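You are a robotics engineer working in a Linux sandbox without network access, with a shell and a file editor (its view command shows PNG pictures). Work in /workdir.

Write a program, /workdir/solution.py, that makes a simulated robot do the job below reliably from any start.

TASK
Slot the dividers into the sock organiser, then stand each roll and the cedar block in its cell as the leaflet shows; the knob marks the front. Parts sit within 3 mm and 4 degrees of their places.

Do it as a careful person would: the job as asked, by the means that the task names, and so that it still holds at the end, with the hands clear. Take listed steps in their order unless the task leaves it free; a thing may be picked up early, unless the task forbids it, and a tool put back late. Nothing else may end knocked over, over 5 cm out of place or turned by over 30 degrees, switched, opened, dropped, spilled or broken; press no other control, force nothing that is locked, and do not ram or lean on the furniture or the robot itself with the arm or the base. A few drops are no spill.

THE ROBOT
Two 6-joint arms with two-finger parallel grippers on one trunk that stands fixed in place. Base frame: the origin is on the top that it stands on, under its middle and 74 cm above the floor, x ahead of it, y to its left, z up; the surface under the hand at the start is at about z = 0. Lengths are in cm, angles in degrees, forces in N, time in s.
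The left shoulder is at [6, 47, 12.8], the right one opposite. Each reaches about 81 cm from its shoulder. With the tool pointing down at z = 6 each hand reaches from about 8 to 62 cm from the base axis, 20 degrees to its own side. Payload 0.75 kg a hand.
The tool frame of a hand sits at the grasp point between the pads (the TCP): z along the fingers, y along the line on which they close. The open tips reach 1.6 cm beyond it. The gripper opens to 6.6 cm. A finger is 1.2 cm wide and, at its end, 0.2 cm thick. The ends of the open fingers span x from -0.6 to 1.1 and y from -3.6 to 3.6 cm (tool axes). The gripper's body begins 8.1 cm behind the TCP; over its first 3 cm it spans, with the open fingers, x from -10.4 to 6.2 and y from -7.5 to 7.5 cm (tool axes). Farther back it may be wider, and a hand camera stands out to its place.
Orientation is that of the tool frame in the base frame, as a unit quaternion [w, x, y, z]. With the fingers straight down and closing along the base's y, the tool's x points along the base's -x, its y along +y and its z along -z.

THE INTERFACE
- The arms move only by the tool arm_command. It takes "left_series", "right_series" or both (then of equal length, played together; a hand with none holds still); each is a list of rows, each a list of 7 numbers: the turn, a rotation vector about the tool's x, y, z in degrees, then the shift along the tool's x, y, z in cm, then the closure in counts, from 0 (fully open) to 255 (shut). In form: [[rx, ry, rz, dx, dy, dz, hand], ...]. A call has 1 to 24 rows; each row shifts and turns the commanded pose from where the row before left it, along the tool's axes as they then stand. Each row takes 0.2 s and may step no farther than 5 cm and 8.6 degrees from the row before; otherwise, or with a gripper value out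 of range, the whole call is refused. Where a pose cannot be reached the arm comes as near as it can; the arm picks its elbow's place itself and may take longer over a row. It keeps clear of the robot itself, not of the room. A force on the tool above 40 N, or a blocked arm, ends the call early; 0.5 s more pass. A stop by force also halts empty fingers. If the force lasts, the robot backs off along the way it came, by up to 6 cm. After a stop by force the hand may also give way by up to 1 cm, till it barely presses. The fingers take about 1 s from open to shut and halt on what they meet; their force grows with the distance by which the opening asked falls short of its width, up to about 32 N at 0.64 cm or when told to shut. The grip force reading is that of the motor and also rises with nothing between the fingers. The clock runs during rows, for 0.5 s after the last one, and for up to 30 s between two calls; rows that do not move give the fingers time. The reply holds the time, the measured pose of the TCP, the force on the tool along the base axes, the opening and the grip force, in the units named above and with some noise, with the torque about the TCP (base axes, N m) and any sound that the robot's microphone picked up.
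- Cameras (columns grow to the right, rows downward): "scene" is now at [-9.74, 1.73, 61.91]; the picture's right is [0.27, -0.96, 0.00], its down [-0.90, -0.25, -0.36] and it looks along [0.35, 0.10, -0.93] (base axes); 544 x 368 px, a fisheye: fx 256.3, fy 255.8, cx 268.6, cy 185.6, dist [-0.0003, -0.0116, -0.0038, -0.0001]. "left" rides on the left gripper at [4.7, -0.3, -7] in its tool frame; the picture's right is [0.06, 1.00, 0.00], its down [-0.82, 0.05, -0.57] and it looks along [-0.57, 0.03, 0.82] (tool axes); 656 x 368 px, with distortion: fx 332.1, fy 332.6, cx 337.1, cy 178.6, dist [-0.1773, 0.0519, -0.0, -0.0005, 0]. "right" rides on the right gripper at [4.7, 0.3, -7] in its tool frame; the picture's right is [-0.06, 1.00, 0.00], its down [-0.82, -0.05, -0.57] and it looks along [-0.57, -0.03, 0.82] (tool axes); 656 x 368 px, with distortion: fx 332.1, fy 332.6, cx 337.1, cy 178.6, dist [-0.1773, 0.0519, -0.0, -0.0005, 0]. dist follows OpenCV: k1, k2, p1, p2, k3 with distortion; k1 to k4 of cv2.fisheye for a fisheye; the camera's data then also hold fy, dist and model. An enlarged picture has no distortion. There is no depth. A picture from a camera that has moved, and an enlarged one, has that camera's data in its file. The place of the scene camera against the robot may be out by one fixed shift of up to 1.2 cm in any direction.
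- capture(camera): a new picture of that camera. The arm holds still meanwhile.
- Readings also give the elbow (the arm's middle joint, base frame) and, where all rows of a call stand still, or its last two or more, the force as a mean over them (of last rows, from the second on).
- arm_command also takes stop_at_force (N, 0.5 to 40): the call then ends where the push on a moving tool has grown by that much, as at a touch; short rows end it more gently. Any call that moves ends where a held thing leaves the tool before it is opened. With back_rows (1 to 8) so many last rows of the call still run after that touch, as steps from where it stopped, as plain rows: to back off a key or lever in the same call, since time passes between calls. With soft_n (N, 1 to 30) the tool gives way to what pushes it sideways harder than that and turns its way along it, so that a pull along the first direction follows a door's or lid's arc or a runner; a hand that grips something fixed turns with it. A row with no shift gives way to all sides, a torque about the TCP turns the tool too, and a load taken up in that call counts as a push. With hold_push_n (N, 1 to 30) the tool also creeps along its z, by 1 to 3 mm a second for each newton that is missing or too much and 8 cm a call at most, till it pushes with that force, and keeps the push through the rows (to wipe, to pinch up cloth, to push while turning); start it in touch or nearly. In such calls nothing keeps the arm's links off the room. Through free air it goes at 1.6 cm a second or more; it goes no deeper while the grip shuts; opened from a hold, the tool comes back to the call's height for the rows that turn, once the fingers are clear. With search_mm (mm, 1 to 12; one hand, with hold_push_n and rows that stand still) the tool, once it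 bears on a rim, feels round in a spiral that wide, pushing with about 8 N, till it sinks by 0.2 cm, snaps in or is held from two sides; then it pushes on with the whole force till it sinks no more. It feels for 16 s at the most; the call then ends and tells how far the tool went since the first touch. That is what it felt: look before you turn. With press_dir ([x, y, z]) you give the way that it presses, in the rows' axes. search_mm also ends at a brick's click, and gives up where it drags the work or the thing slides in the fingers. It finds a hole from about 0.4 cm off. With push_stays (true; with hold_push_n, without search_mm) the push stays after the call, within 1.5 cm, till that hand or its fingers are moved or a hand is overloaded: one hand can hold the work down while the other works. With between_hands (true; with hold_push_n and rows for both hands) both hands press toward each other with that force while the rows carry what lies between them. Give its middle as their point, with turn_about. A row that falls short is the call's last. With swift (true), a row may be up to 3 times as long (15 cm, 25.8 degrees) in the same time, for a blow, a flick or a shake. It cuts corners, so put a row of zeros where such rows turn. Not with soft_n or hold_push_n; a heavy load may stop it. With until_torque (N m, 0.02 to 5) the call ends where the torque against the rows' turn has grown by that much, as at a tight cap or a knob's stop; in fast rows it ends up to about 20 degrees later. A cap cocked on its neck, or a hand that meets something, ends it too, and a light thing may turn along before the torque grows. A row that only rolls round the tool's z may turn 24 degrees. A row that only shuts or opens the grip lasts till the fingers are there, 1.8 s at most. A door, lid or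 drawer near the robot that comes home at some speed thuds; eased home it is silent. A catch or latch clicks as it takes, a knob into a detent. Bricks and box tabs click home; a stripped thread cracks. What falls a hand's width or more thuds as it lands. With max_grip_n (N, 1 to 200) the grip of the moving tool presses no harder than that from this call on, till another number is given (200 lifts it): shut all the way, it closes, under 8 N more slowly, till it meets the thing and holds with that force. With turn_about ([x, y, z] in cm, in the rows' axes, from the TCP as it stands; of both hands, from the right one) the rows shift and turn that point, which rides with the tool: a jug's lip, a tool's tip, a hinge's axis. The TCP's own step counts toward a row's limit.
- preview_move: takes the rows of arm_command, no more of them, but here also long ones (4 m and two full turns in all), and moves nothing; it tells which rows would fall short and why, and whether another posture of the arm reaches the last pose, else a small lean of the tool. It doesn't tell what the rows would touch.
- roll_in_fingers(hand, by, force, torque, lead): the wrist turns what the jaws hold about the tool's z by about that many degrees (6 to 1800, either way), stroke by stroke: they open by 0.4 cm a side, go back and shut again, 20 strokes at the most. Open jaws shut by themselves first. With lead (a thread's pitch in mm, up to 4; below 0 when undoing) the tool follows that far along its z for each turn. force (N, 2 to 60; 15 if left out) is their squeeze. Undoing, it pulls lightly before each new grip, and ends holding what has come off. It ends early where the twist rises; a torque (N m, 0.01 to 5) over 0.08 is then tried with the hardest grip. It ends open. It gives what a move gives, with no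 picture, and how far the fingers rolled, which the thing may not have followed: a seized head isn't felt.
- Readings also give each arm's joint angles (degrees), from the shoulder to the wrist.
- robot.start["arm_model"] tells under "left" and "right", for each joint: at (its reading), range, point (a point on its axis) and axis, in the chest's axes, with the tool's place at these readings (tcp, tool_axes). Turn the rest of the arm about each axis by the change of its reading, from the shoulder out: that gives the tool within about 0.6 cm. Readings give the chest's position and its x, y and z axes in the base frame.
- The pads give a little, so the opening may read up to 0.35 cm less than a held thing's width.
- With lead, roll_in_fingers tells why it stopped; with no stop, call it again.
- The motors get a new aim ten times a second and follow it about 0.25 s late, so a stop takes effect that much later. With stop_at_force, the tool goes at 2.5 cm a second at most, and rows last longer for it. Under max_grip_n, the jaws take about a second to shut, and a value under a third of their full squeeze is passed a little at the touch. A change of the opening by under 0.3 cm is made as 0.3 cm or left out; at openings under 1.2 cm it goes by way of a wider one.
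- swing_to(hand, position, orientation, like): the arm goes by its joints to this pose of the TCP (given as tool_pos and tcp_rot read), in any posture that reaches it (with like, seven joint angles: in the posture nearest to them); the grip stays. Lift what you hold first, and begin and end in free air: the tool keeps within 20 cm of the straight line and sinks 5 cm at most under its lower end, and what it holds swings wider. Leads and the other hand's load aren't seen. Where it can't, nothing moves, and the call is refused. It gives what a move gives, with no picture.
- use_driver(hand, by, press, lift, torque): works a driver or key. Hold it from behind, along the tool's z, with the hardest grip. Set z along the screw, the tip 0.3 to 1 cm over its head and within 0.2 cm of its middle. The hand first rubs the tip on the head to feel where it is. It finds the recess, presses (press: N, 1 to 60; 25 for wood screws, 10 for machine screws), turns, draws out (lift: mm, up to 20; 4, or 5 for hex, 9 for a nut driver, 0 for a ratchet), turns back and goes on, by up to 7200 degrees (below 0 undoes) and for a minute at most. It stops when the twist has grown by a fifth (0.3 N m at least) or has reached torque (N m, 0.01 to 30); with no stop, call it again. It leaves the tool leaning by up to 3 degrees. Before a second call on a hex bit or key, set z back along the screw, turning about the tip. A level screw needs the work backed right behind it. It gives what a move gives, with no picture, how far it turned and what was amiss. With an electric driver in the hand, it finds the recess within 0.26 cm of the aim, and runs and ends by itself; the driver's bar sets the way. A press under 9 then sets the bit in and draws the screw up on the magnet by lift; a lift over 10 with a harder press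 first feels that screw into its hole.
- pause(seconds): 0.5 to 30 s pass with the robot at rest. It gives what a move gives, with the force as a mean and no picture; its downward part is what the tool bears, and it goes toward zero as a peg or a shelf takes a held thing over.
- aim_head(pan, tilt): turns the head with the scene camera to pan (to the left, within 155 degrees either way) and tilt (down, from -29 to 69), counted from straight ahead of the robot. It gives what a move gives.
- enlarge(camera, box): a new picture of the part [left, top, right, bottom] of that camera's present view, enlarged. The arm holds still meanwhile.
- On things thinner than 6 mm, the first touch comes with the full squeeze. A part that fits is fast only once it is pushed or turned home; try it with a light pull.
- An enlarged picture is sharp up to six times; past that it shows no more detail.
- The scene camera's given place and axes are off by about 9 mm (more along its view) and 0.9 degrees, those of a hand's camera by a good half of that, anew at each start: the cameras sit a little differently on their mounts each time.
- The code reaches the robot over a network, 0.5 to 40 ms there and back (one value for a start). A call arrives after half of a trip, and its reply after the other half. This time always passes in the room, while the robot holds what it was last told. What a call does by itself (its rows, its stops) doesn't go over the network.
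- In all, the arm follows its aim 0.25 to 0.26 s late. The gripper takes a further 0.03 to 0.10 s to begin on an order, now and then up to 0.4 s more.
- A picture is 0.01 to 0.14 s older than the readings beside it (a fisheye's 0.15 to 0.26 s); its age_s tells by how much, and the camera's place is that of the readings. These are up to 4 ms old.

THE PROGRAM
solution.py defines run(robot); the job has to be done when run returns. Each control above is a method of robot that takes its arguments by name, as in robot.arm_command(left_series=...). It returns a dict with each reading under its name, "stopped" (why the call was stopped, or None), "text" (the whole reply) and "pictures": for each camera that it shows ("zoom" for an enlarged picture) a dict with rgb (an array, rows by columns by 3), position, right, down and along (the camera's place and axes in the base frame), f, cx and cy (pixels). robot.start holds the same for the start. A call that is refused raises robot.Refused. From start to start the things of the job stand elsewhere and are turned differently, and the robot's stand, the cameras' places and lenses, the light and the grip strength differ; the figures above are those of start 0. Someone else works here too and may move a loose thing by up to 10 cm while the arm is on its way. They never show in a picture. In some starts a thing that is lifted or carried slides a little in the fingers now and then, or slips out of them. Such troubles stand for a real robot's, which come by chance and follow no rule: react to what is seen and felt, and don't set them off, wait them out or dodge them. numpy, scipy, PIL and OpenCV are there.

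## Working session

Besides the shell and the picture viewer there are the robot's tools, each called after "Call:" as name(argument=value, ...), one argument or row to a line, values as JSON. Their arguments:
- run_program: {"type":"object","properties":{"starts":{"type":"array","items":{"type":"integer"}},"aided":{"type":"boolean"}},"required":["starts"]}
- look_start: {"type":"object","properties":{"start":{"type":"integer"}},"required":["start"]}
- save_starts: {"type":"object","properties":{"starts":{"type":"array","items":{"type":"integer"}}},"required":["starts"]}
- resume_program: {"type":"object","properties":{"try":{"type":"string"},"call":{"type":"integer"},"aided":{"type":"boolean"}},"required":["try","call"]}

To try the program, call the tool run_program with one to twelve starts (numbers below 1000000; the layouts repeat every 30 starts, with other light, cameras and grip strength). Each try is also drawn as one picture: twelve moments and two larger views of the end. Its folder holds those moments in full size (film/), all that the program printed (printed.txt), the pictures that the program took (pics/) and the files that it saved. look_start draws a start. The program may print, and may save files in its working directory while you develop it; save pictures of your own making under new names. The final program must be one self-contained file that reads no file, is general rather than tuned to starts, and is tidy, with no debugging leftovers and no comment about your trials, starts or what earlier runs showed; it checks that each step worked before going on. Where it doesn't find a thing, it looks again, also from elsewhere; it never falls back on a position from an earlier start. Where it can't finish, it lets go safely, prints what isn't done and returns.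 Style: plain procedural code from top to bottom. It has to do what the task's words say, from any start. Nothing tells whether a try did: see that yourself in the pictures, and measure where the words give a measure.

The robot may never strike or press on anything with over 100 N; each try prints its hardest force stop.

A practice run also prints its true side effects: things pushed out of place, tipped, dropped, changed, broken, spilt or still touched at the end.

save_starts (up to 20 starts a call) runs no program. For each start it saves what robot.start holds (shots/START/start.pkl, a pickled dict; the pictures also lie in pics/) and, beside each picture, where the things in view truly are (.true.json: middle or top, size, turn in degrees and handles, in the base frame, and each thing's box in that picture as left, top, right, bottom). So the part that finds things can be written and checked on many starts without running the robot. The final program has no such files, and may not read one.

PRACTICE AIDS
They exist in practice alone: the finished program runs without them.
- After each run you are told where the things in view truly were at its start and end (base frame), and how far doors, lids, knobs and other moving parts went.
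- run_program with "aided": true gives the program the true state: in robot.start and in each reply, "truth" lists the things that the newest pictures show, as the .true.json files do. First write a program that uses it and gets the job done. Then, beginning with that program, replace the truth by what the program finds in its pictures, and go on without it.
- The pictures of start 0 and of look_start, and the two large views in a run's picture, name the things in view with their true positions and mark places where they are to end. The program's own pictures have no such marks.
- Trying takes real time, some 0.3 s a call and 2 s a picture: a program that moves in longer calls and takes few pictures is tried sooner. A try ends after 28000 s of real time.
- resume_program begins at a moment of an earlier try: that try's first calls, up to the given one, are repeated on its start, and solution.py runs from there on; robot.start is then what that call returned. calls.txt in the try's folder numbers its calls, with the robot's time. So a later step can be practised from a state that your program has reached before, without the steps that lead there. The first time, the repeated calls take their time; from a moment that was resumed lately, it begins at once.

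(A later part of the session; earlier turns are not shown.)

```bash
cd /workdir && cat src/30_shapes.py src/40_fit.py
```

```text
# ---------------------------------------------------------------- shapes

def solid(corners):
    """Face planes of the convex hull of some points."""
    return np.unique(ConvexHull(corners).equations.round(6), axis=0)


def box_corners(low, high):
    return np.array([[x, y, z] for x in (low[0], high[0]) for y in (low[1], high[1]) for z in (low[2], high[2])])


def within(solids, points):
    return np.any([(points @ planes[:, :3].T + planes[:, 3]).max(axis=1) < 0 for planes in solids], axis=0)


def edge_rows(start, end, *traits):
    """Points along an edge, each with the edge's direction and other traits."""
    length = np.linalg.norm(end - start)
    count = max(1, round(length / 0.5))
    return [[start + (end - start) * (i + 0.5) / count, (end - start) / length, *traits] for i in range(count)]


def block_shape(boxes):
    """The solids and outer edges of a thing made of (low, high, tint) boxes."""
    solids = [solid(box_corners(low, high)) for low, high, _ in boxes]
    rows = []
    for low, high, tint in boxes:
        middle, half = np.add(low, high) / 2, np.subtract(high, low) / 2
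        for axis in range(3):
            along, one, two = np.roll(np.eye(3), -axis, axis=0)
            for face, other in ((one, two), (one, -two), (-one, two), (-one, -two)):
                centre = middle + (face + other) * half
                rows += edge_rows(centre - along * half, centre + along * half, face, other, tint)
    rows = np.array(rows)
    points, one, two = rows[:, 0], 0.05 * rows[:, 2], 0.05 * rows[:, 3]
    flush = within(solids, points + one - two) ^ within(solids, points - one + two)
    corner = within(solids, points + one + two)
    return {'solids': solids, 'edges': rows[flush == corner], 'corners': np.vstack([box_corners(*b[:2]) for b in boxes])}


def organiser_shape():
    """Origin under the middle of the inside; x runs from the knob to the back."""
    front, back, wide = RIM_SHIFT - INSIDE[0], RIM_SHIFT + INSIDE[0], INSIDE[1]
    boxes = [((front, -wide - WALL, 0), (back + WALL, wide + WALL, FLOOR), (0, 0, 0)),
             ((back, -wide, FLOOR), (back + WALL, wide, RIM), CREAM),
             ((front - PANEL[0], -PANEL[1], 0), (front, PANEL[1], PANEL[2]), LILAC),
             ((front - 4, -1.3, 3), (front - PANEL[0], 1.3, 5.8), (0, 0, 0))]
    for side in (-wide - WALL, wide):
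        boxes.append(((front, side, FLOOR), (back + WALL, side + WALL, RIM), CREAM))
    for side in (-wide, wide - 0.5):
        for x in LONG_SLOTS:
            for rib in (x - 0.68, x + 0.23):
                boxes.append(((rib, side, FLOOR), (rib + 0.45, side + 0.5, RIM - 0.2), BRIGHT))
    shape = block_shape(boxes)
    edges = shape['edges']
    rib_tops = (np.abs(edges[:, 0, 2] - RIM + 0.2) < 0.01) & (np.abs(edges[:, 1, 2]) < 0.5)
    shape['edges'] = edges[edges[:, 4].any(axis=1) & ~rib_tops]
    return shape


def divider_shape(length, notches, side):
    """Origin in the middle; x runs along it, and the notches open toward z on that side."""
    thick, high = BOARD / 2, BOARD_HEIGHT / 2
    cuts = np.r_[-length / 2, np.add.outer(notches, (-0.24, 0.24)).ravel(), length / 2].reshape(-1, 2)
    boxes = [((-length / 2, -thick, min(0, -side * high)), (length / 2, thick, max(0, -side * high)), WOOD)]
    boxes += [((a, -thick, min(0, side * high)), (b, thick, max(0, side * high)), WOOD) for a, b in cuts]
    probes = np.array([[x, 0, 1.5] for x in np.linspace(1 - length / 2, length / 2 - 1, 8)])
    return {**block_shape(boxes), 'height': BOARD_HEIGHT, 'probes': probes, 'colour': WOOD_COLOUR,
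            'width': BOARD, 'approach': 2.4, 'release': 1.6}


def roll_shape(kind):
    """Origin in the middle, z along the axis."""
    (radius, height, rounding), colour, tint = (ROLLS[kind][trait] for trait in ('size', 'colour', 'tint'))
    around = np.radians(np.arange(0, 360, 22.5))
    corners = np.array([[radius * np.cos(a), radius * np.sin(a), z] for a in around for z in (-height / 2, height / 2)])
    return {'solids': [solid(corners * 0.96)], 'corners': corners, 'radius': radius, 'height': height,
            'rounding': rounding, 'slack': 0.035, 'tint': tint, 'probes': corners[1::4] * (0.6, 0.6, 0.8), 'colour': colour,
            'width': 2 * radius, 'approach': OPENING, 'release': 2 * radius + 0.8}


def arm_shape(width, joints):
    """The fingers' outlines as their own camera sees them, and the bulk of the arm, in the tool's frame."""
    cube = box_corners((-3, -3, -3), (3, 3, 3))
    solids = [solid(box_corners((-10.4, -7.5, -13), (3, 7.5, -8.1))), solid(CAMERA_BODY + (0.6, 0, -0.9))]
    solids += [solid(np.vstack([cube + a, cube + b])) for a, b in zip(joints[1:5], [*joints[2:5], (0, 0, -12)])]
    rows = []
    for side in (1, -1):
        corners = (FINGER + (0, width / 2, 0)) * (1, side, 1)
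        for a, b in ((0, 1), (0, 1), (1, 2), (3, 4)):
            rows += edge_rows(corners[a], corners[b], unit(corners.mean(axis=0) - corners[a]), DARK)
        solids += [solid(corners), solid((KNUCKLE + (0, width / 2, 0)) * (1, side, 1))]
    return {'solids': solids, 'outline': np.array(rows)}


def unit(vectors):
    return vectors / np.maximum(np.linalg.norm(vectors, axis=-1, keepdims=True), 1e-9)


def roll_outline(shape, eye):
    """The silhouette of a cylinder with rounded rims."""
    radius, half = shape['radius'] - shape['rounding'], shape['height'] / 2 - shape['rounding']
    bearing = np.arctan2(eye[1], eye[0])
    graze = np.arccos(min(1, shape['radius'] / max(np.hypot(*eye[:2]), 1e-6)))
    rim = np.radians(np.arange(0, 360, 12.0))
    around = np.r_[rim, rim, np.repeat((bearing - graze, bearing + graze), 12)]
    heights = np.r_[np.repeat((half, -half), len(rim)), np.tile(np.linspace(-half, half, 12), 2)]
    outward = np.c_[np.cos(around), np.sin(around), 0 * around]
    points = outward * radius + np.outer(heights, (0, 0, 1))
    on_rim = np.arange(len(around)) < 2 * len(rim)
    along = np.where(on_rim[:, None], np.cross((0, 0, 1), outward), (0, 0, 1))
    normals = unit(np.cross(along, eye - points))
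    normals *= np.sign((normals * outward).sum(axis=1))[:, None]
    keep = np.where(on_rim, normals[:, 2] * heights >= 0, graze > 0)
    rows = np.stack([points + shape['rounding'] * normals, along, -normals, np.tile(shape['tint'], (len(points), 1))], axis=1)
    return rows[keep]


def spiral_outline(shape, phase, eye, focal):
    """Both flanks of the dark spiral on a roll's top, or nothing if a camera can't tell its turns apart."""
    radii = np.sqrt(np.linspace(0.25, SPIRAL_RADIUS ** 2, 40))[:, None]
    around = 2 * np.pi * radii / SPIRAL_PITCH - phase
    outward = np.c_[np.cos(around), np.sin(around), 0 * around]
    points = outward * radii + (0, 0, shape['height'] / 2 - SPIRAL_DEPTH)
    along = unit(outward * SPIRAL_PITCH + 2 * np.pi * radii * np.cross((0, 0, 1), outward))
    tints = np.tile(DARK, (len(radii), 1)) * np.exp(-0.45 * shape['colour'][0])
    rows = np.vstack([np.stack([points - 0.05 * inward, along, inward, tints], axis=1) for inward in (outward, -outward)])
    sight = eye - points
    return rows if (SPIRAL_PITCH * focal * sight[:, 2] / (sight ** 2).sum(axis=1)).min() > 4.8 else rows[:0]


def outline(thing, view):
    """Edge points that face a view's camera: place, direction, the way into the face, and tint."""
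    pose, shape = thing['pose'], thing['shape']
    eye = apply(inverse(pose), view['camera']['pose'][:3, 3])
    if 'phase' in thing:
        rows = np.vstack([roll_outline(shape, eye), spiral_outline(shape, thing['phase'], eye, view['f'])])
    elif 'radius' in shape:
        rows = roll_outline(shape, eye)
    elif 'outline' in shape:
        rows = shape['outline'].copy()
    else:
        points, along, one, two, tint = shape['edges'].transpose(1, 0, 2)
        sight = unit(eye - points)
        facing = np.array([(sight * one).sum(axis=1), (sight * two).sum(axis=1)])
        upward = np.array([one @ pose[2, :3], two @ pose[2, :3]])
        crease = facing.min(axis=0) > 0.03
        first = np.where(crease, upward[0] > upward[1], facing[0] > facing[1])
        keep = np.where(crease, upward.max(axis=0) > 0.8, facing.max(axis=0) > 0.03)
        rows = np.stack([points, along, -np.where(first[:, None], two, one),
                         np.where(crease[:, None], BRIGHT, tint)], axis=1)[keep]
    rows[:, :3] = rows[:, :3] @ pose[:3, :3].T
    rows[:, 0] += pose[:3, 3]
    return rows


def hidden(eye, points, things, margin=-0.03):
    """Which points lie behind one of the things, grown by the margin."""
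    covered = np.zeros(len(points), bool)
    for thing in things:
        local = inverse(thing['pose'])
        start, rays = apply(local, eye), (points - eye) @ local[:3, :3].T
        for planes in thing['shape']['solids']:
            closing = rays @ planes[:, :3].T + 1e-12
            meet = (margin - planes[:, 3] - planes[:, :3] @ start) / closing
            enter = np.where(closing < 0, meet, 0).max(axis=1, initial=0)
            covered |= (0 < enter) & (enter < np.where(closing > 0, meet, 1).min(axis=1, initial=1))
    return covered


# ---------------------------------------------------------------- fitting shapes to pictures

def camera_pose(picture):
    axes = np.array([picture['right'], picture['down'], picture['along']]).T
    return frame(picture['position'], turn(turn_vector(axes)))


def project(picture, camera, points):
    """Pixels of world points; those far outside the field of view land off the picture."""
    local = (np.asarray(points, float) - camera[:3, 3]) @ camera[:3, :3]
    flat = local[..., :2] / np.maximum(local[..., 2:], 0.01)
    square = (flat ** 2).sum(axis=-1, keepdims=True) + 1e-12
    if picture.get('model') == 'fisheye':
        angle = np.arctan(np.sqrt(square))
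        flat = flat * angle * np.polyval([*picture['dist'][::-1], 1], angle ** 2) / np.sqrt(square)
    elif 'dist' in picture:
        k1, k2, p1, p2, k3 = picture['dist']
        square = np.minimum(square, 3)
        flat = flat * (np.polyval([k3, k2, k1, 1], square) + 2 * flat @ [[p2], [p1]]) + square * (p2, p1)
    return flat * (picture['f'], picture.get('fy', picture['f'])) + (picture['cx'], picture['cy'])


def in_picture(picture, spots, border=3):
    return ((spots > border) & (spots < np.array(picture['rgb'].shape[1::-1]) - 1 - border)).all(axis=-1)


def colours_at(picture, spots):
    if 'smooth' not in picture:
        picture['smooth'] = cv2.GaussianBlur(picture['rgb'].astype(np.float32), (0, 0), 0.7)
    spots = np.asarray(spots, np.float32)
    rows = spots.reshape(-1, spots.shape[-2], 2)
    found = cv2.remap(picture['smooth'], rows, None, cv2.INTER_CUBIC, borderMode=cv2.BORDER_REPLICATE)
    return found.reshape(*spots.shape[:-1], 3)


def edge_peaks(picture, spots, normals, tints, reach):
    """Offsets and strengths of the best few steps toward the tint along each normal."""
    step = 0.5 if reach < 12 else 1.0
    offsets = np.arange(-reach - 2, reach + 2.01, step)
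    line = spots[:, None] + offsets[:, None] * normals[:, None]
    aside = (normals[:, ::-1] * (1, -1))[:, None]
    colours = sum(colours_at(picture, line + k * aside) for k in (-3, -1.5, 0, 1.5, 3)) / 5
    values, gap = (colours * tints[:, None]).sum(axis=2), round(1 / step)
    slope = values[:, 2 * gap:] - values[:, :-2 * gap]
    before, here, after = slope[:, :-2], slope[:, 1:-1], slope[:, 2:]
    contrast = here / (colours.mean(axis=2)[:, gap + 1:-gap - 1] + 30)
    strength = np.where((here >= before) & (here > after), np.tanh(np.maximum(contrast - 0.02, 0) / 0.08), 0)
    places = offsets[gap + 1:-gap - 1] + 0.5 * step * (before - after) / np.minimum(before - 2 * here + after, -1e-6)
    best = np.argsort(-strength, axis=1)[:, :2 + int(reach / 8)]
    return np.take_along_axis(places, best, 1), np.take_along_axis(strength, best, 1)


def rides_on(body, carrier):
    return body is carrier or (body.get('carrier') is not None and rides_on(body['carrier'], carrier))


def visible_edges(view, thing, scenery):
    camera = view['camera']['pose']
    rows = outline(thing, view)
    rows = rows[in_picture(view, project(view, camera, rows[:, 0]))]
    others = [other for other in scenery if other is not thing]
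    hands = [other for other in others if 'angles' in other and not rides_on(thing, other)]
    covered = hidden(camera[:3, 3], rows[:, 0] + 0.08 * rows[:, 2], others)
    if thing.get('kind') in ('organiser', 'long', 'short'):
        covered |= hidden(camera[:3, 3], rows[:, 0] + 0.08 * rows[:, 2], [thing])
    return rows[~(covered | hidden(camera[:3, 3], rows[:, 0], hands, 0.15))]


def measure_edges(view, thing, scenery, free, doubt):
    """For a thing's visible edge points: their motion per free parameter, and the edges found near them."""
    camera = view['camera']['pose']
    points, along, inward, tints = visible_edges(view, thing, scenery).transpose(1, 0, 2)
    if len(points) == 0:
        return None
    spots = project(view, camera, points)
    motion = (project(view, camera, points[:, None] + 0.01 * np.eye(3)) - spots[:, None]) / 0.01
    normals = unit(np.einsum('ni,nij->nj', along, motion))[:, ::-1] * (1, -1)
    normals *= np.sign(np.einsum('ni,nij,nj->n', inward, motion, normals))[:, None]
    pull = np.einsum('nij,nj->ni', motion, normals)
    rates = []
    for body, spread in free:
        sign = int(rides_on(thing, body)) - int(rides_on(view['camera'], body))
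        rates.append(sign * np.c_[pull, np.radians(np.cross(points - body['pose'][:3, 3], pull))] @ spread)
    rates = np.hstack(rates)
    noise = np.hypot(0.6, thing['shape'].get('slack', 0.015) * np.linalg.norm(pull, axis=1))
    reach = np.clip(np.max(3 * doubt * np.linalg.norm(rates, axis=1) + 4 * noise), 4, 100)
    places, strength = edge_peaks(view, spots, normals, tints, np.ceil(reach))
    padding = ((0, 0), (0, 14 - places.shape[1]))
    return rates / noise[:, None], np.pad(places / noise[:, None], padding), np.pad(strength, padding)


def match_edges(rates, places, strength, cloud, origin, scales):
    """Let a cloud of guesses slide onto the nearest edges; gives them with their scores."""
    used = strength.any(axis=0)
    places, strength = places[:, used].astype(np.float32), strength[:, used].astype(np.float32)
    squares = (rates[:, :, None] * rates[:, None]).reshape(len(rates), -1)
    for scale in scales:
        miss = (places - (cloud @ rates.T).astype(np.float32)[..., None]) / np.float32(scale)
        pull = strength / (1 + miss * miss) ** 2
        weight = pull.sum(axis=2) * 0.3 / scale ** 2
        stiffness = (weight @ squares).reshape(-1, rates.shape[1], rates.shape[1]) + np.eye(rates.shape[1])
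        force = ((pull * miss).sum(axis=2) * 0.3 / scale) @ rates - cloud - origin
        cloud = cloud + np.linalg.solve(stiffness, force[..., None])[..., 0]
    agreement = (strength / (1 + miss * miss)).max(axis=2, initial=0)
    return cloud, agreement, stiffness


def shift_bodies(bodies, free, change):
    for body, spread in free:
        motion = nudge(body['pose'], spread @ change[:spread.shape[1]]) @ inverse(body['pose'])
        change = change[spread.shape[1]:]
        for other in bodies:
            if rides_on(other, body):
                other['pose'] = motion @ other['pose']


def fit(views, things, scenery, free, guesses=120):
    """Move the free bodies, each within its spread, till the things' edges lie on those in the views.

    Each thing gets 'seen', its count of edge points in view, and 'support', the share of them that were found.
    """
    bodies = list({id(b): b for b in [*scenery, *things, *(v['camera'] for v in views), *(b for b, _ in free)]}.values())
    count = sum(spread.shape[1] for _, spread in free)
    total, random = np.zeros(count), np.random.default_rng(0)
    for thing in things:
        thing['seen'], thing['support'] = 0, 0.0
    for doubt, tries in ((1, guesses), (0.25, guesses // 3), (0, 1), (0, 1)):
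        parts = [(thing, measure_edges(view, thing, scenery, free, doubt)) for view in views for thing in things]
        parts = [(thing, part) for thing, part in parts if part is not None]
        if not parts:
            return np.eye(count)
        rates, places, strength = (np.vstack([part[i] for _, part in parts]) for i in range(3))
        cloud = np.zeros((1, count))
        if tries > 1:
            some = random.permutation(len(rates))[:350]
            for doubt in (doubt, 0.7 * doubt):
                stir = random.normal(size=(tries, count)) * doubt * (random.random((tries, count)) < 0.8)
                cloud = cloud[:1] + stir * (np.arange(tries) > 0)[:, None]
                cloud, agreement, _ = match_edges(rates[some], places[some], strength[some], cloud, total, (8, 6, 4, 3, 2, 2))
                cloud = cloud[[np.argmax(agreement.sum(axis=1) - 0.7 * ((cloud + total) ** 2).sum(axis=1))]]
        cloud, agreement, stiffness = match_edges(rates, places, strength, cloud, total, (2.5, 2, 1.5, 1.5, 1.5))
        shift_bodies(bodies, free, cloud[0])
        total += cloud[0]
    owners = np.concatenate([[id(thing)] * len(part[0]) for thing, part in parts])
    for thing in things:
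        mine = agreement[0, owners == id(thing)]
        thing['seen'], thing['support'] = len(mine), mine.sum() / max(len(mine), 1)
    return np.linalg.inv(stiffness[0])


def spread_of(shift, angle, axes=np.eye(3)):
    """Standard errors of a pose along and about the given axes."""
    return np.kron(np.eye(2), axes) * np.r_[np.broadcast_to(shift, 3), np.broadcast_to(angle, 3)]
```

```bash
cd /workdir && cat src/50_look.py src/55_leaflet.py
```

```text
# ---------------------------------------------------------------- looking

def scenery_of(state):
    return [state['left'], state['right'], *(thing for thing in state['things'] if 'pose' in thing)]


def take_picture(state, name, points=None):
    """A camera's picture, or an enlarged one of the part that shows some points, with its camera attached."""
    robot = state['robot']
    camera = state['eye'] if name == 'scene' else state[name]['camera']
    if points is None:
        view = dict(robot.capture(camera=name)['pictures'][name])
    else:
        lens = robot.start['pictures'][name]
        spots, size = project(lens, camera['pose'], points), np.array(lens['rgb'].shape[1::-1])
        middle = np.clip((spots.min(axis=0) + spots.max(axis=0)) / 2, 20, size - 20)
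        half = np.maximum(np.ptp(spots, axis=0) / 2 + 4, size[0] / 12)
        box = np.clip([middle - half, middle + half], 0, size).ravel().round()
        view = dict(robot.enlarge(camera=name, box=box.astype(int).tolist())['pictures']['zoom'])
    if name == 'scene':
        camera['pose'] = camera['correction'] @ camera_pose(view)
    view['camera'] = camera
    return view


def corners_of(things):
    return np.vstack([apply(thing['pose'], thing['shape']['corners']) for thing in things])


def standing_spread(shift, angle):
    """The freedom of a thing that stays on its support."""
    return spread_of(shift, angle)[:, [0, 1, 5]]


def observe(state, views, things, free, guesses=80):
    """Fit things to views and learn from it where the hands truly are; tells whether the first thing and most others show."""
    arms = [arm for arm in (state[hand] for hand in HANDS)
            if any(rides_on(body, arm) for body in things + [view['camera'] for view in views])]
    before = [true_pose(arm, arm['angles']) for arm in arms]
    roots = [np.linalg.cholesky(rates @ arm['doubt'] @ rates.T) for arm, (_, rates) in zip(arms, before)]
    scenery = scenery_of(state)
    poses = [body['pose'] for body in scenery]
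    centre_on_spiral(views, things[0], scenery)
    left = fit(views, things, scenery, list(zip(arms, roots)) + free, guesses)
    support = np.average([thing['support'] for thing in things], weights=[thing['seen'] + 1 for thing in things])
    shown = support > 0.45 - 0.12 * (len(things) < 3) and things[0]['support'] > 0.28
    for arm, (pose, rates), root, part in zip(arms, before, roots, (slice(0, 6), slice(6, 12))) if shown else []:
        gain = arm['doubt'] @ rates.T @ np.linalg.inv(root @ root.T)
        arm['error'] = arm['error'] + gain @ offset(arm['pose'], pose)
        arm['doubt'] = arm['doubt'] - gain @ root @ (np.eye(6) - left[part, part]) @ root.T @ gain.T
        if arm['held']:
            arm['held']['grip'] = inverse(arm['pose']) @ arm['held']['pose']
    for body, pose in [] if shown else zip(scenery, poses):
        body['pose'] = pose
    for arm in arms:
        set_angles(arm, arm['angles'])
    return shown


def shows_spiral(view, thing, scenery):
    if thing['kind'] not in ROLLS or thing['kind'] == 'cedar':
        return False
    eye = view['camera']['pose'][:3, 3]
    points = apply(thing['pose'], spiral_outline(thing['shape'], 0, apply(inverse(thing['pose']), eye), view['f'])[:, 0])
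    covered = hidden(eye, points, [other for other in scenery if other is not thing])
    return (in_picture(view, project(view, view['camera']['pose'], points)) & ~covered).sum() > 70


def centre_on_spiral(views, thing, scenery):
    """Shift a roll across its axis to where the spiral on its top shows best, and note how the spiral is turned."""
    for view in [view for view in views if shows_spiral(view, thing, scenery)][:1]:
        x, y = np.mgrid[-3.2:3.21:0.04, -3.2:3.21:0.04]
        top = apply(thing['pose'], np.dstack([x, y, 0 * x + thing['shape']['height'] / 2 - SPIRAL_DEPTH]))
        light = np.log(colours_at(view, project(view, view['camera']['pose'], top)).mean(axis=2) + 20)
        lines = np.minimum(cv2.morphologyEx(light, cv2.MORPH_BLACKHAT, np.ones((7, 7))), 0.12)
        radius = np.hypot(x, y)
        wave = np.exp(1j * (2 * np.pi * radius / SPIRAL_PITCH - np.arctan2(y, x))) * (radius < SPIRAL_RADIUS)
        match = fftconvolve(lines - lines.mean(), wave[::-1, ::-1], 'same').ravel()
        best = np.argmax(np.abs(match) * (radius.ravel() < 1.3))
        thing['pose'] = thing['pose'] @ frame((x.flat[best], y.flat[best], 0))
        thing.setdefault('phase', np.angle(match[best]))


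def slopes_of(view, blur):
    """The picture's colour gradients, relative to its local brightness."""
    if ('slopes', blur) not in view:
        smooth = cv2.GaussianBlur(view['rgb'].astype(np.float32), (0, 0), blur)
        slopes = np.stack(np.gradient(smooth, axis=(1, 0)), axis=2)
        view['slopes', blur] = slopes * (2.5 * blur / (smooth.mean(axis=2) + 30))[..., None, None]
    return view['slopes', blur]


def colour_code(rgb, grey):
    logs = np.log((rgb + 2) / (grey + 2))
    return np.stack([logs.mean(axis=-1), logs[..., 0] - logs[..., 1], logs[..., 2] - logs[..., 1]], axis=-1)


def likeness(code, colour):
    return np.exp(-0.5 * (((code - colour) / (0.4, 0.12, 0.15)) ** 2).sum(axis=-1))


def pixels_at(view, image, points):
    """An image's values where points fall in a view, and which of them lie in it."""
    spots = project(view, view['camera']['pose'], points)
    inside = in_picture(view, spots)
    spots = (spots * inside[..., None]).round().astype(int)
    return image[spots[..., 1], spots[..., 0]], inside


def search(view, shape, poses, reach, step, grey=None):
    """Slide a shape over the table round each pose; gives the best poses, by outline and colour, with their scores."""
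    camera = view['camera']['pose']
    grid = np.mgrid[-reach[0]:reach[0]:step, -reach[1]:reach[1]:step, 0:1].reshape(3, -1).T
    scale = view['f'] / np.linalg.norm(poses[0][:3, 3] - camera[:3, 3])
    slopes = slopes_of(view, max(0.8, round(0.6 * step * scale) / 2))
    if grey is not None:
        fitting = likeness(colour_code(cv2.blur(view['rgb'].astype(np.float32), (3, 3)), grey), shape['colour'])
    found = []
    for pose in poses:
        shifts, weights = grid, np.ones(len(grid))
        if grey is not None:
            values, inside = pixels_at(view, fitting, apply(pose, shape['probes']) + grid[:, None])
            weights = np.minimum(2 * (values * inside).mean(axis=1), 1)
            shifts, weights = grid[weights > 0.5], weights[weights > 0.5]
        if len(shifts) == 0:
            continue
        trial = {'shape': shape, 'pose': pose}
        rows = outline(trial, view)
        if 'edges' in shape:
            rows = rows[~hidden(camera[:3, 3], rows[:, 0] + 0.08 * rows[:, 2], [trial])]
        points, along, inward, tints = rows[::1 + len(rows) // 120].transpose(1, 0, 2)
        middle = project(view, camera, points)
        normals = unit(project(view, camera, points + 0.01 * along) - middle)[:, ::-1] * (1, -1)
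        normals *= np.sign(((project(view, camera, points + 0.01 * inward) - middle) * normals).sum(axis=1))[:, None]
        values, inside = pixels_at(view, slopes, points + shifts[:, None])
        contrast = np.einsum('snij,ni,nj->sn', values, normals, tints)
        scores = (np.tanh(np.maximum(contrast, 0) / 0.1) * inside).mean(axis=1) * weights
        for _ in range(25):
            best = np.argmax(scores)
            found.append((scores[best], frame(shifts[best]) @ pose))
            scores[np.linalg.norm(shifts - shifts[best], axis=1) < 2] = 0
    return sorted(found, key=lambda candidate: -candidate[0])


def depth_in(points, thing):
    """How deep each point lies in a thing; below zero outside it."""
    local = apply(inverse(thing['pose']), points)
    return -np.min([(local @ planes[:, :3].T + planes[:, 3]).max(axis=1) for planes in thing['shape']['solids']], axis=0)


def table_view(state, middle, reach):
    """The scene camera's enlarged picture of a patch of the table."""
    return take_picture(state, 'scene', box_corners((*np.subtract(middle, reach), 0), (*np.add(middle, reach), 8)))


def set_pose(state, body, pose):
    """Put a body at a pose, with all that rides on it."""
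    for thing in state['things']:
        if thing is not body and rides_on(thing, body):
            thing['pose'] = pose @ inverse(body['pose']) @ thing['pose']
    body['pose'] = pose


def learn_grey(state, view):
    """Take the organiser's bare floor as a camera's measure for colours."""
    floor = apply(state['organiser']['pose'], [[x, y, FLOOR] for x in range(-4, 7, 2) for y in range(-8, 9, 2)])
    colours, inside = pixels_at(view, view['rgb'], floor)
    inside &= ~hidden(view['camera']['pose'][:3, 3], floor + (0, 0, 0.1), scenery_of(state))
    view['camera']['grey'] = np.median(colours[inside], axis=0)


def find_organiser(state):
    """Find the organiser and, the first time, the error of the scene camera by it."""
    organiser, eye = state['organiser'], state['eye']
    known, first = [organiser['pose']] if 'grey' in eye else [], 'grey' not in eye
    view = take_picture(state, 'scene')
    turned = [level(35, 0, 0, yaw) for yaw in range(-32, 33, 4)]
    for pose in known + [pose for _, pose in search(view, organiser['shape'], turned, (20, 25), 1.0)[:3]]:
        set_pose(state, organiser, pose)
        view = take_picture(state, 'scene', corners_of([organiser]))
        free = [(organiser, standing_spread(2, 4))] + [(eye, spread_of((0.6, 0.6, 1.2), 0.6, eye['pose'][:3, :3]))] * first
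        fit([view], [organiser], scenery_of(state), free, 500)
        if organiser['support'] > 0.55:
            if first:
                eye['correction'] = eye['pose'] @ inverse(camera_pose(view))
                state['backdrop'] = organiser['pose'] @ level(INSIDE[0] + WALL + 1.5, 0, 0)
                learn_grey(state, view)
            return True
    for pose in known:
        set_pose(state, organiser, pose)
    return False


def colour_match(state, views, thing):
    """How well the colours agree with a thing where the views show it."""
    others, matches = [other for other in scenery_of(state) if other is not thing], []
    probes = apply(thing['pose'], thing['shape']['probes'])
    for view in views:
        colours, inside = pixels_at(view, cv2.blur(view['rgb'].astype(np.float32), (5, 5)), probes)
        inside &= ~hidden(view['camera']['pose'][:3, 3], probes, others, 0.1)
        matches += list(likeness(colour_code(colours[inside], view['camera']['grey']), thing['shape']['colour']))
    return np.mean(matches or [0])


def rate(state, views, thing):
    """Fit a standing thing to some views and tell how well it shows there, by its outline and a roll also by its colour."""
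    centre_on_spiral(views, thing, scenery_of(state))
    fit(views, [thing], scenery_of(state), [(thing, standing_spread(0.3, 0.7))], 40)
    if thing['kind'] in ROLLS:
        return 1.2 * thing['support'] * min(1, 3 * colour_match(state, views, thing))
    return 0.85 * thing['support']


def resting_poses(thing, middle):
    """The ways in which a thing can stand on the table."""
    yaws = [0] if thing['kind'] in ROLLS else range(0, 180, 3)
    return [level(*middle, 0.4 + thing['shape']['height'] / 2, yaw) for yaw in yaws]


def is_inside(state, pose):
    return (np.abs(apply(inverse(state['organiser']['pose']), pose[:3, 3])[:2]) < INSIDE).all()


def settled(state, thing, pose):
    """A pose, lifted onto the organiser's floor if it lies within its walls."""
    return raised(pose, FLOOR + thing['shape']['height'] / 2 - pose[2, 3]) if is_inside(state, pose) else pose


def is_free(state, thing, pose):
    """Whether a thing can be at a pose: in front of the backdrop, and not in another thing, though dividers may cross."""
    gaps = clearance(state, apply(pose, thing['shape']['probes']), thing)
    return (gaps < 0.5).sum() <= (0 if thing['kind'] in ROLLS else 2)


def likely_poses(state, views, lost):
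    """Where lost things of a kind may stand: where views of the table suggest it, where they were last seen, or in slots."""
    thing, found, poses = lost[0], [], []
    for view, (middle, reach) in ((view, view['patch']) for view in views if 'patch' in view):
        found += search(view, thing['shape'], resting_poses(thing, middle), reach, 0.35, view['camera']['grey'])
    for _, pose in sorted(found, key=lambda candidate: -candidate[0])[:600]:
        pose = settled(state, thing, pose)
        if len(poses) < 4 + 3 * len(lost) and all(apart(pose, other) > 1.5 for other in poses) and is_free(state, thing, pose):
            poses.append(pose)
    poses += [state['organiser']['pose'] @ place for place in slots_of(thing['kind'])]
    return poses + [other['last'] for other in lost if 'last' in other]


def find_things(state, views):
    """Look for the things without a pose; a pose at which a closer look has found nothing counts for less."""
    for kind in dict.fromkeys(thing['kind'] for thing in state['things'] if 'pose' not in thing):
        lost = [thing for thing in state['things'] if thing['kind'] == kind and 'pose' not in thing]
        trials = [{'kind': kind, 'shape': lost[0]['shape'], 'pose': pose} for pose in likely_poses(state, views, lost)]
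        for trial in trials:
            rating = rate(state, views, trial)
            trial['rating'] = rating * 0.7 ** sum(apart(trial['pose'], pose) < 1.5 for pose in state['mirages'])
        for trial in sorted(trials, key=lambda trial: -trial['rating']):
            if lost and trial['rating'] > SEEN and is_free(state, trial, trial['pose']):
                lost.sort(key=lambda thing: apart(thing.get('last', trial['pose']), trial['pose']))
                lost.pop(0).update(trial)


def forget(thing):
    thing['last'] = thing['pose']
    for trait in ('pose', 'phase', 'carrier', 'placed'):
        thing.pop(trait, None)


def hand_view(state, patch):
    """A picture of a patch of the table from high over it, by the nearer hand."""
    arm = state['left' if patch[0][1] > 0 else 'right']
    travel(state, arm, in_reach(arm, frame((patch[0][0] - 8, patch[0][1], 30), tool_turn(0, -15))))
    view = take_picture(state, arm['name'])
    view.update(camera={trait: arm['camera'][trait] for trait in ('pose', 'grey')}, patch=patch)
    park(state, arm)
    return view


def survey(state):
    """With the arms out of the way, find again whatever is no longer where it was; tells whether the organiser was found."""
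    for hand in HANDS:
        park(state, state[hand])
    if not find_organiser(state):
        return False
    views = [take_picture(state, 'scene', corners_of([state['organiser']]))]
    views += [{**table_view(state, *patch), 'patch': patch} for patch in PATCHES]
    for thing in [thing for thing in state['things'][1:] if 'pose' in thing]:
        before = thing['pose']
        if rate(state, views, thing) < (SEEN if thing.get('placed') else 0.5):
            forget(thing)
        elif thing.get('placed') and thing['kind'] not in ROLLS:
            play = apply(inverse(before), thing['pose'][:3, 3])[1] if thing['kind'] == 'short' else 0
            thing['pose'] = before @ frame((0, play, 0))
    find_things(state, views)
    return True


# ---------------------------------------------------------------- the leaflet

def dark_panels(rgb):
    """Dark four-cornered drawings on light paper, each straightened to 40 pixels a cell with a margin of one cell."""
    grey = rgb.mean(axis=2)
    paper = cv2.morphologyEx(cv2.blur(grey, (3, 3)), cv2.MORPH_CLOSE, np.ones((121, 121), np.uint8))
    for share in (0.56, 0.64, 0.72, 0.8):
        mask = binary_fill_holes(binary_opening(grey < share * paper, np.ones((3, 3))))
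        mask = binary_opening(mask, np.ones((9, 9))).astype(np.uint8)
        for contour in cv2.findContours(mask, cv2.RETR_EXTERNAL, cv2.CHAIN_APPROX_SIMPLE)[0]:
            hull = cv2.convexHull(contour)
            corners = cv2.approxPolyDP(hull, 0.03 * cv2.arcLength(hull, True), True)[:, 0].astype(np.float32)
            if len(corners) == 4 and cv2.contourArea(contour) > max(2000, 0.8 * cv2.contourArea(hull)):
                corners = np.roll(corners, -np.argmin(corners.sum(axis=1)), axis=0)
                flatten = cv2.getPerspectiveTransform(corners, np.float32([(40, 40), (200, 40), (200, 160), (40, 160)]))
                yield cv2.warpPerspective(rgb, flatten, (240, 200), borderMode=cv2.BORDER_REPLICATE)


def read_panel(panel):
    """Match the cells of a drawing from above, its knob at the bottom, to the things; gives the misfit and their cells."""
    strip = panel[169:178].mean(axis=(0, 2))
    if strip[114:126].mean() > 0.87 * min(strip[70:105].mean(), strip[135:170].mean()):
        return np.inf, []
    paper = np.median(panel[169:178, 50:190], axis=(0, 1))
    cells = [(row, column) for column in range(4) for row in range(3)]
    patches = [panel[47 + 40 * row:73 + 40 * row, 47 + 40 * column:73 + 40 * column] for row, column in cells]
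    codes = np.array([colour_code(patch[5:-5, 5:-5].mean(axis=(0, 1)), paper) for patch in patches])
    filled = np.array([min(np.log(patch.mean(axis=2) + 2).std() / 0.12, 1) for patch in patches])
    kinds = CONTENTS + (None,) * (len(cells) - len(CONTENTS))
    misfit = np.array([(((codes - (ROLLS[kind]['drawn'] if kind else EMPTY_CELL)) / (0.18, 0.1, 0.15)) ** 2).sum(axis=1)
                       + 9 * (filled - bool(kind)) ** 2 for kind in kinds])
    order = linear_sum_assignment(misfit)[1]
    return misfit[range(len(kinds)), order].max(), [cells[i] for i in order[:len(CONTENTS)]]


def read_leaflet(view):
    """The cell of each roll, as x and y in the organiser, or None if the view doesn't show them."""
    upright = view['rgb'] if view['down'][0] < 0 else view['rgb'][::-1, ::-1]
    misfit, cells = min(map(read_panel, dark_panels(upright.astype(np.float32))), default=(np.inf, []))
    return [((1 - row) * 2 * INSIDE[0] / 3, (1.5 - column) * INSIDE[1] / 2) for row, column in cells] if misfit < 8 else None
```

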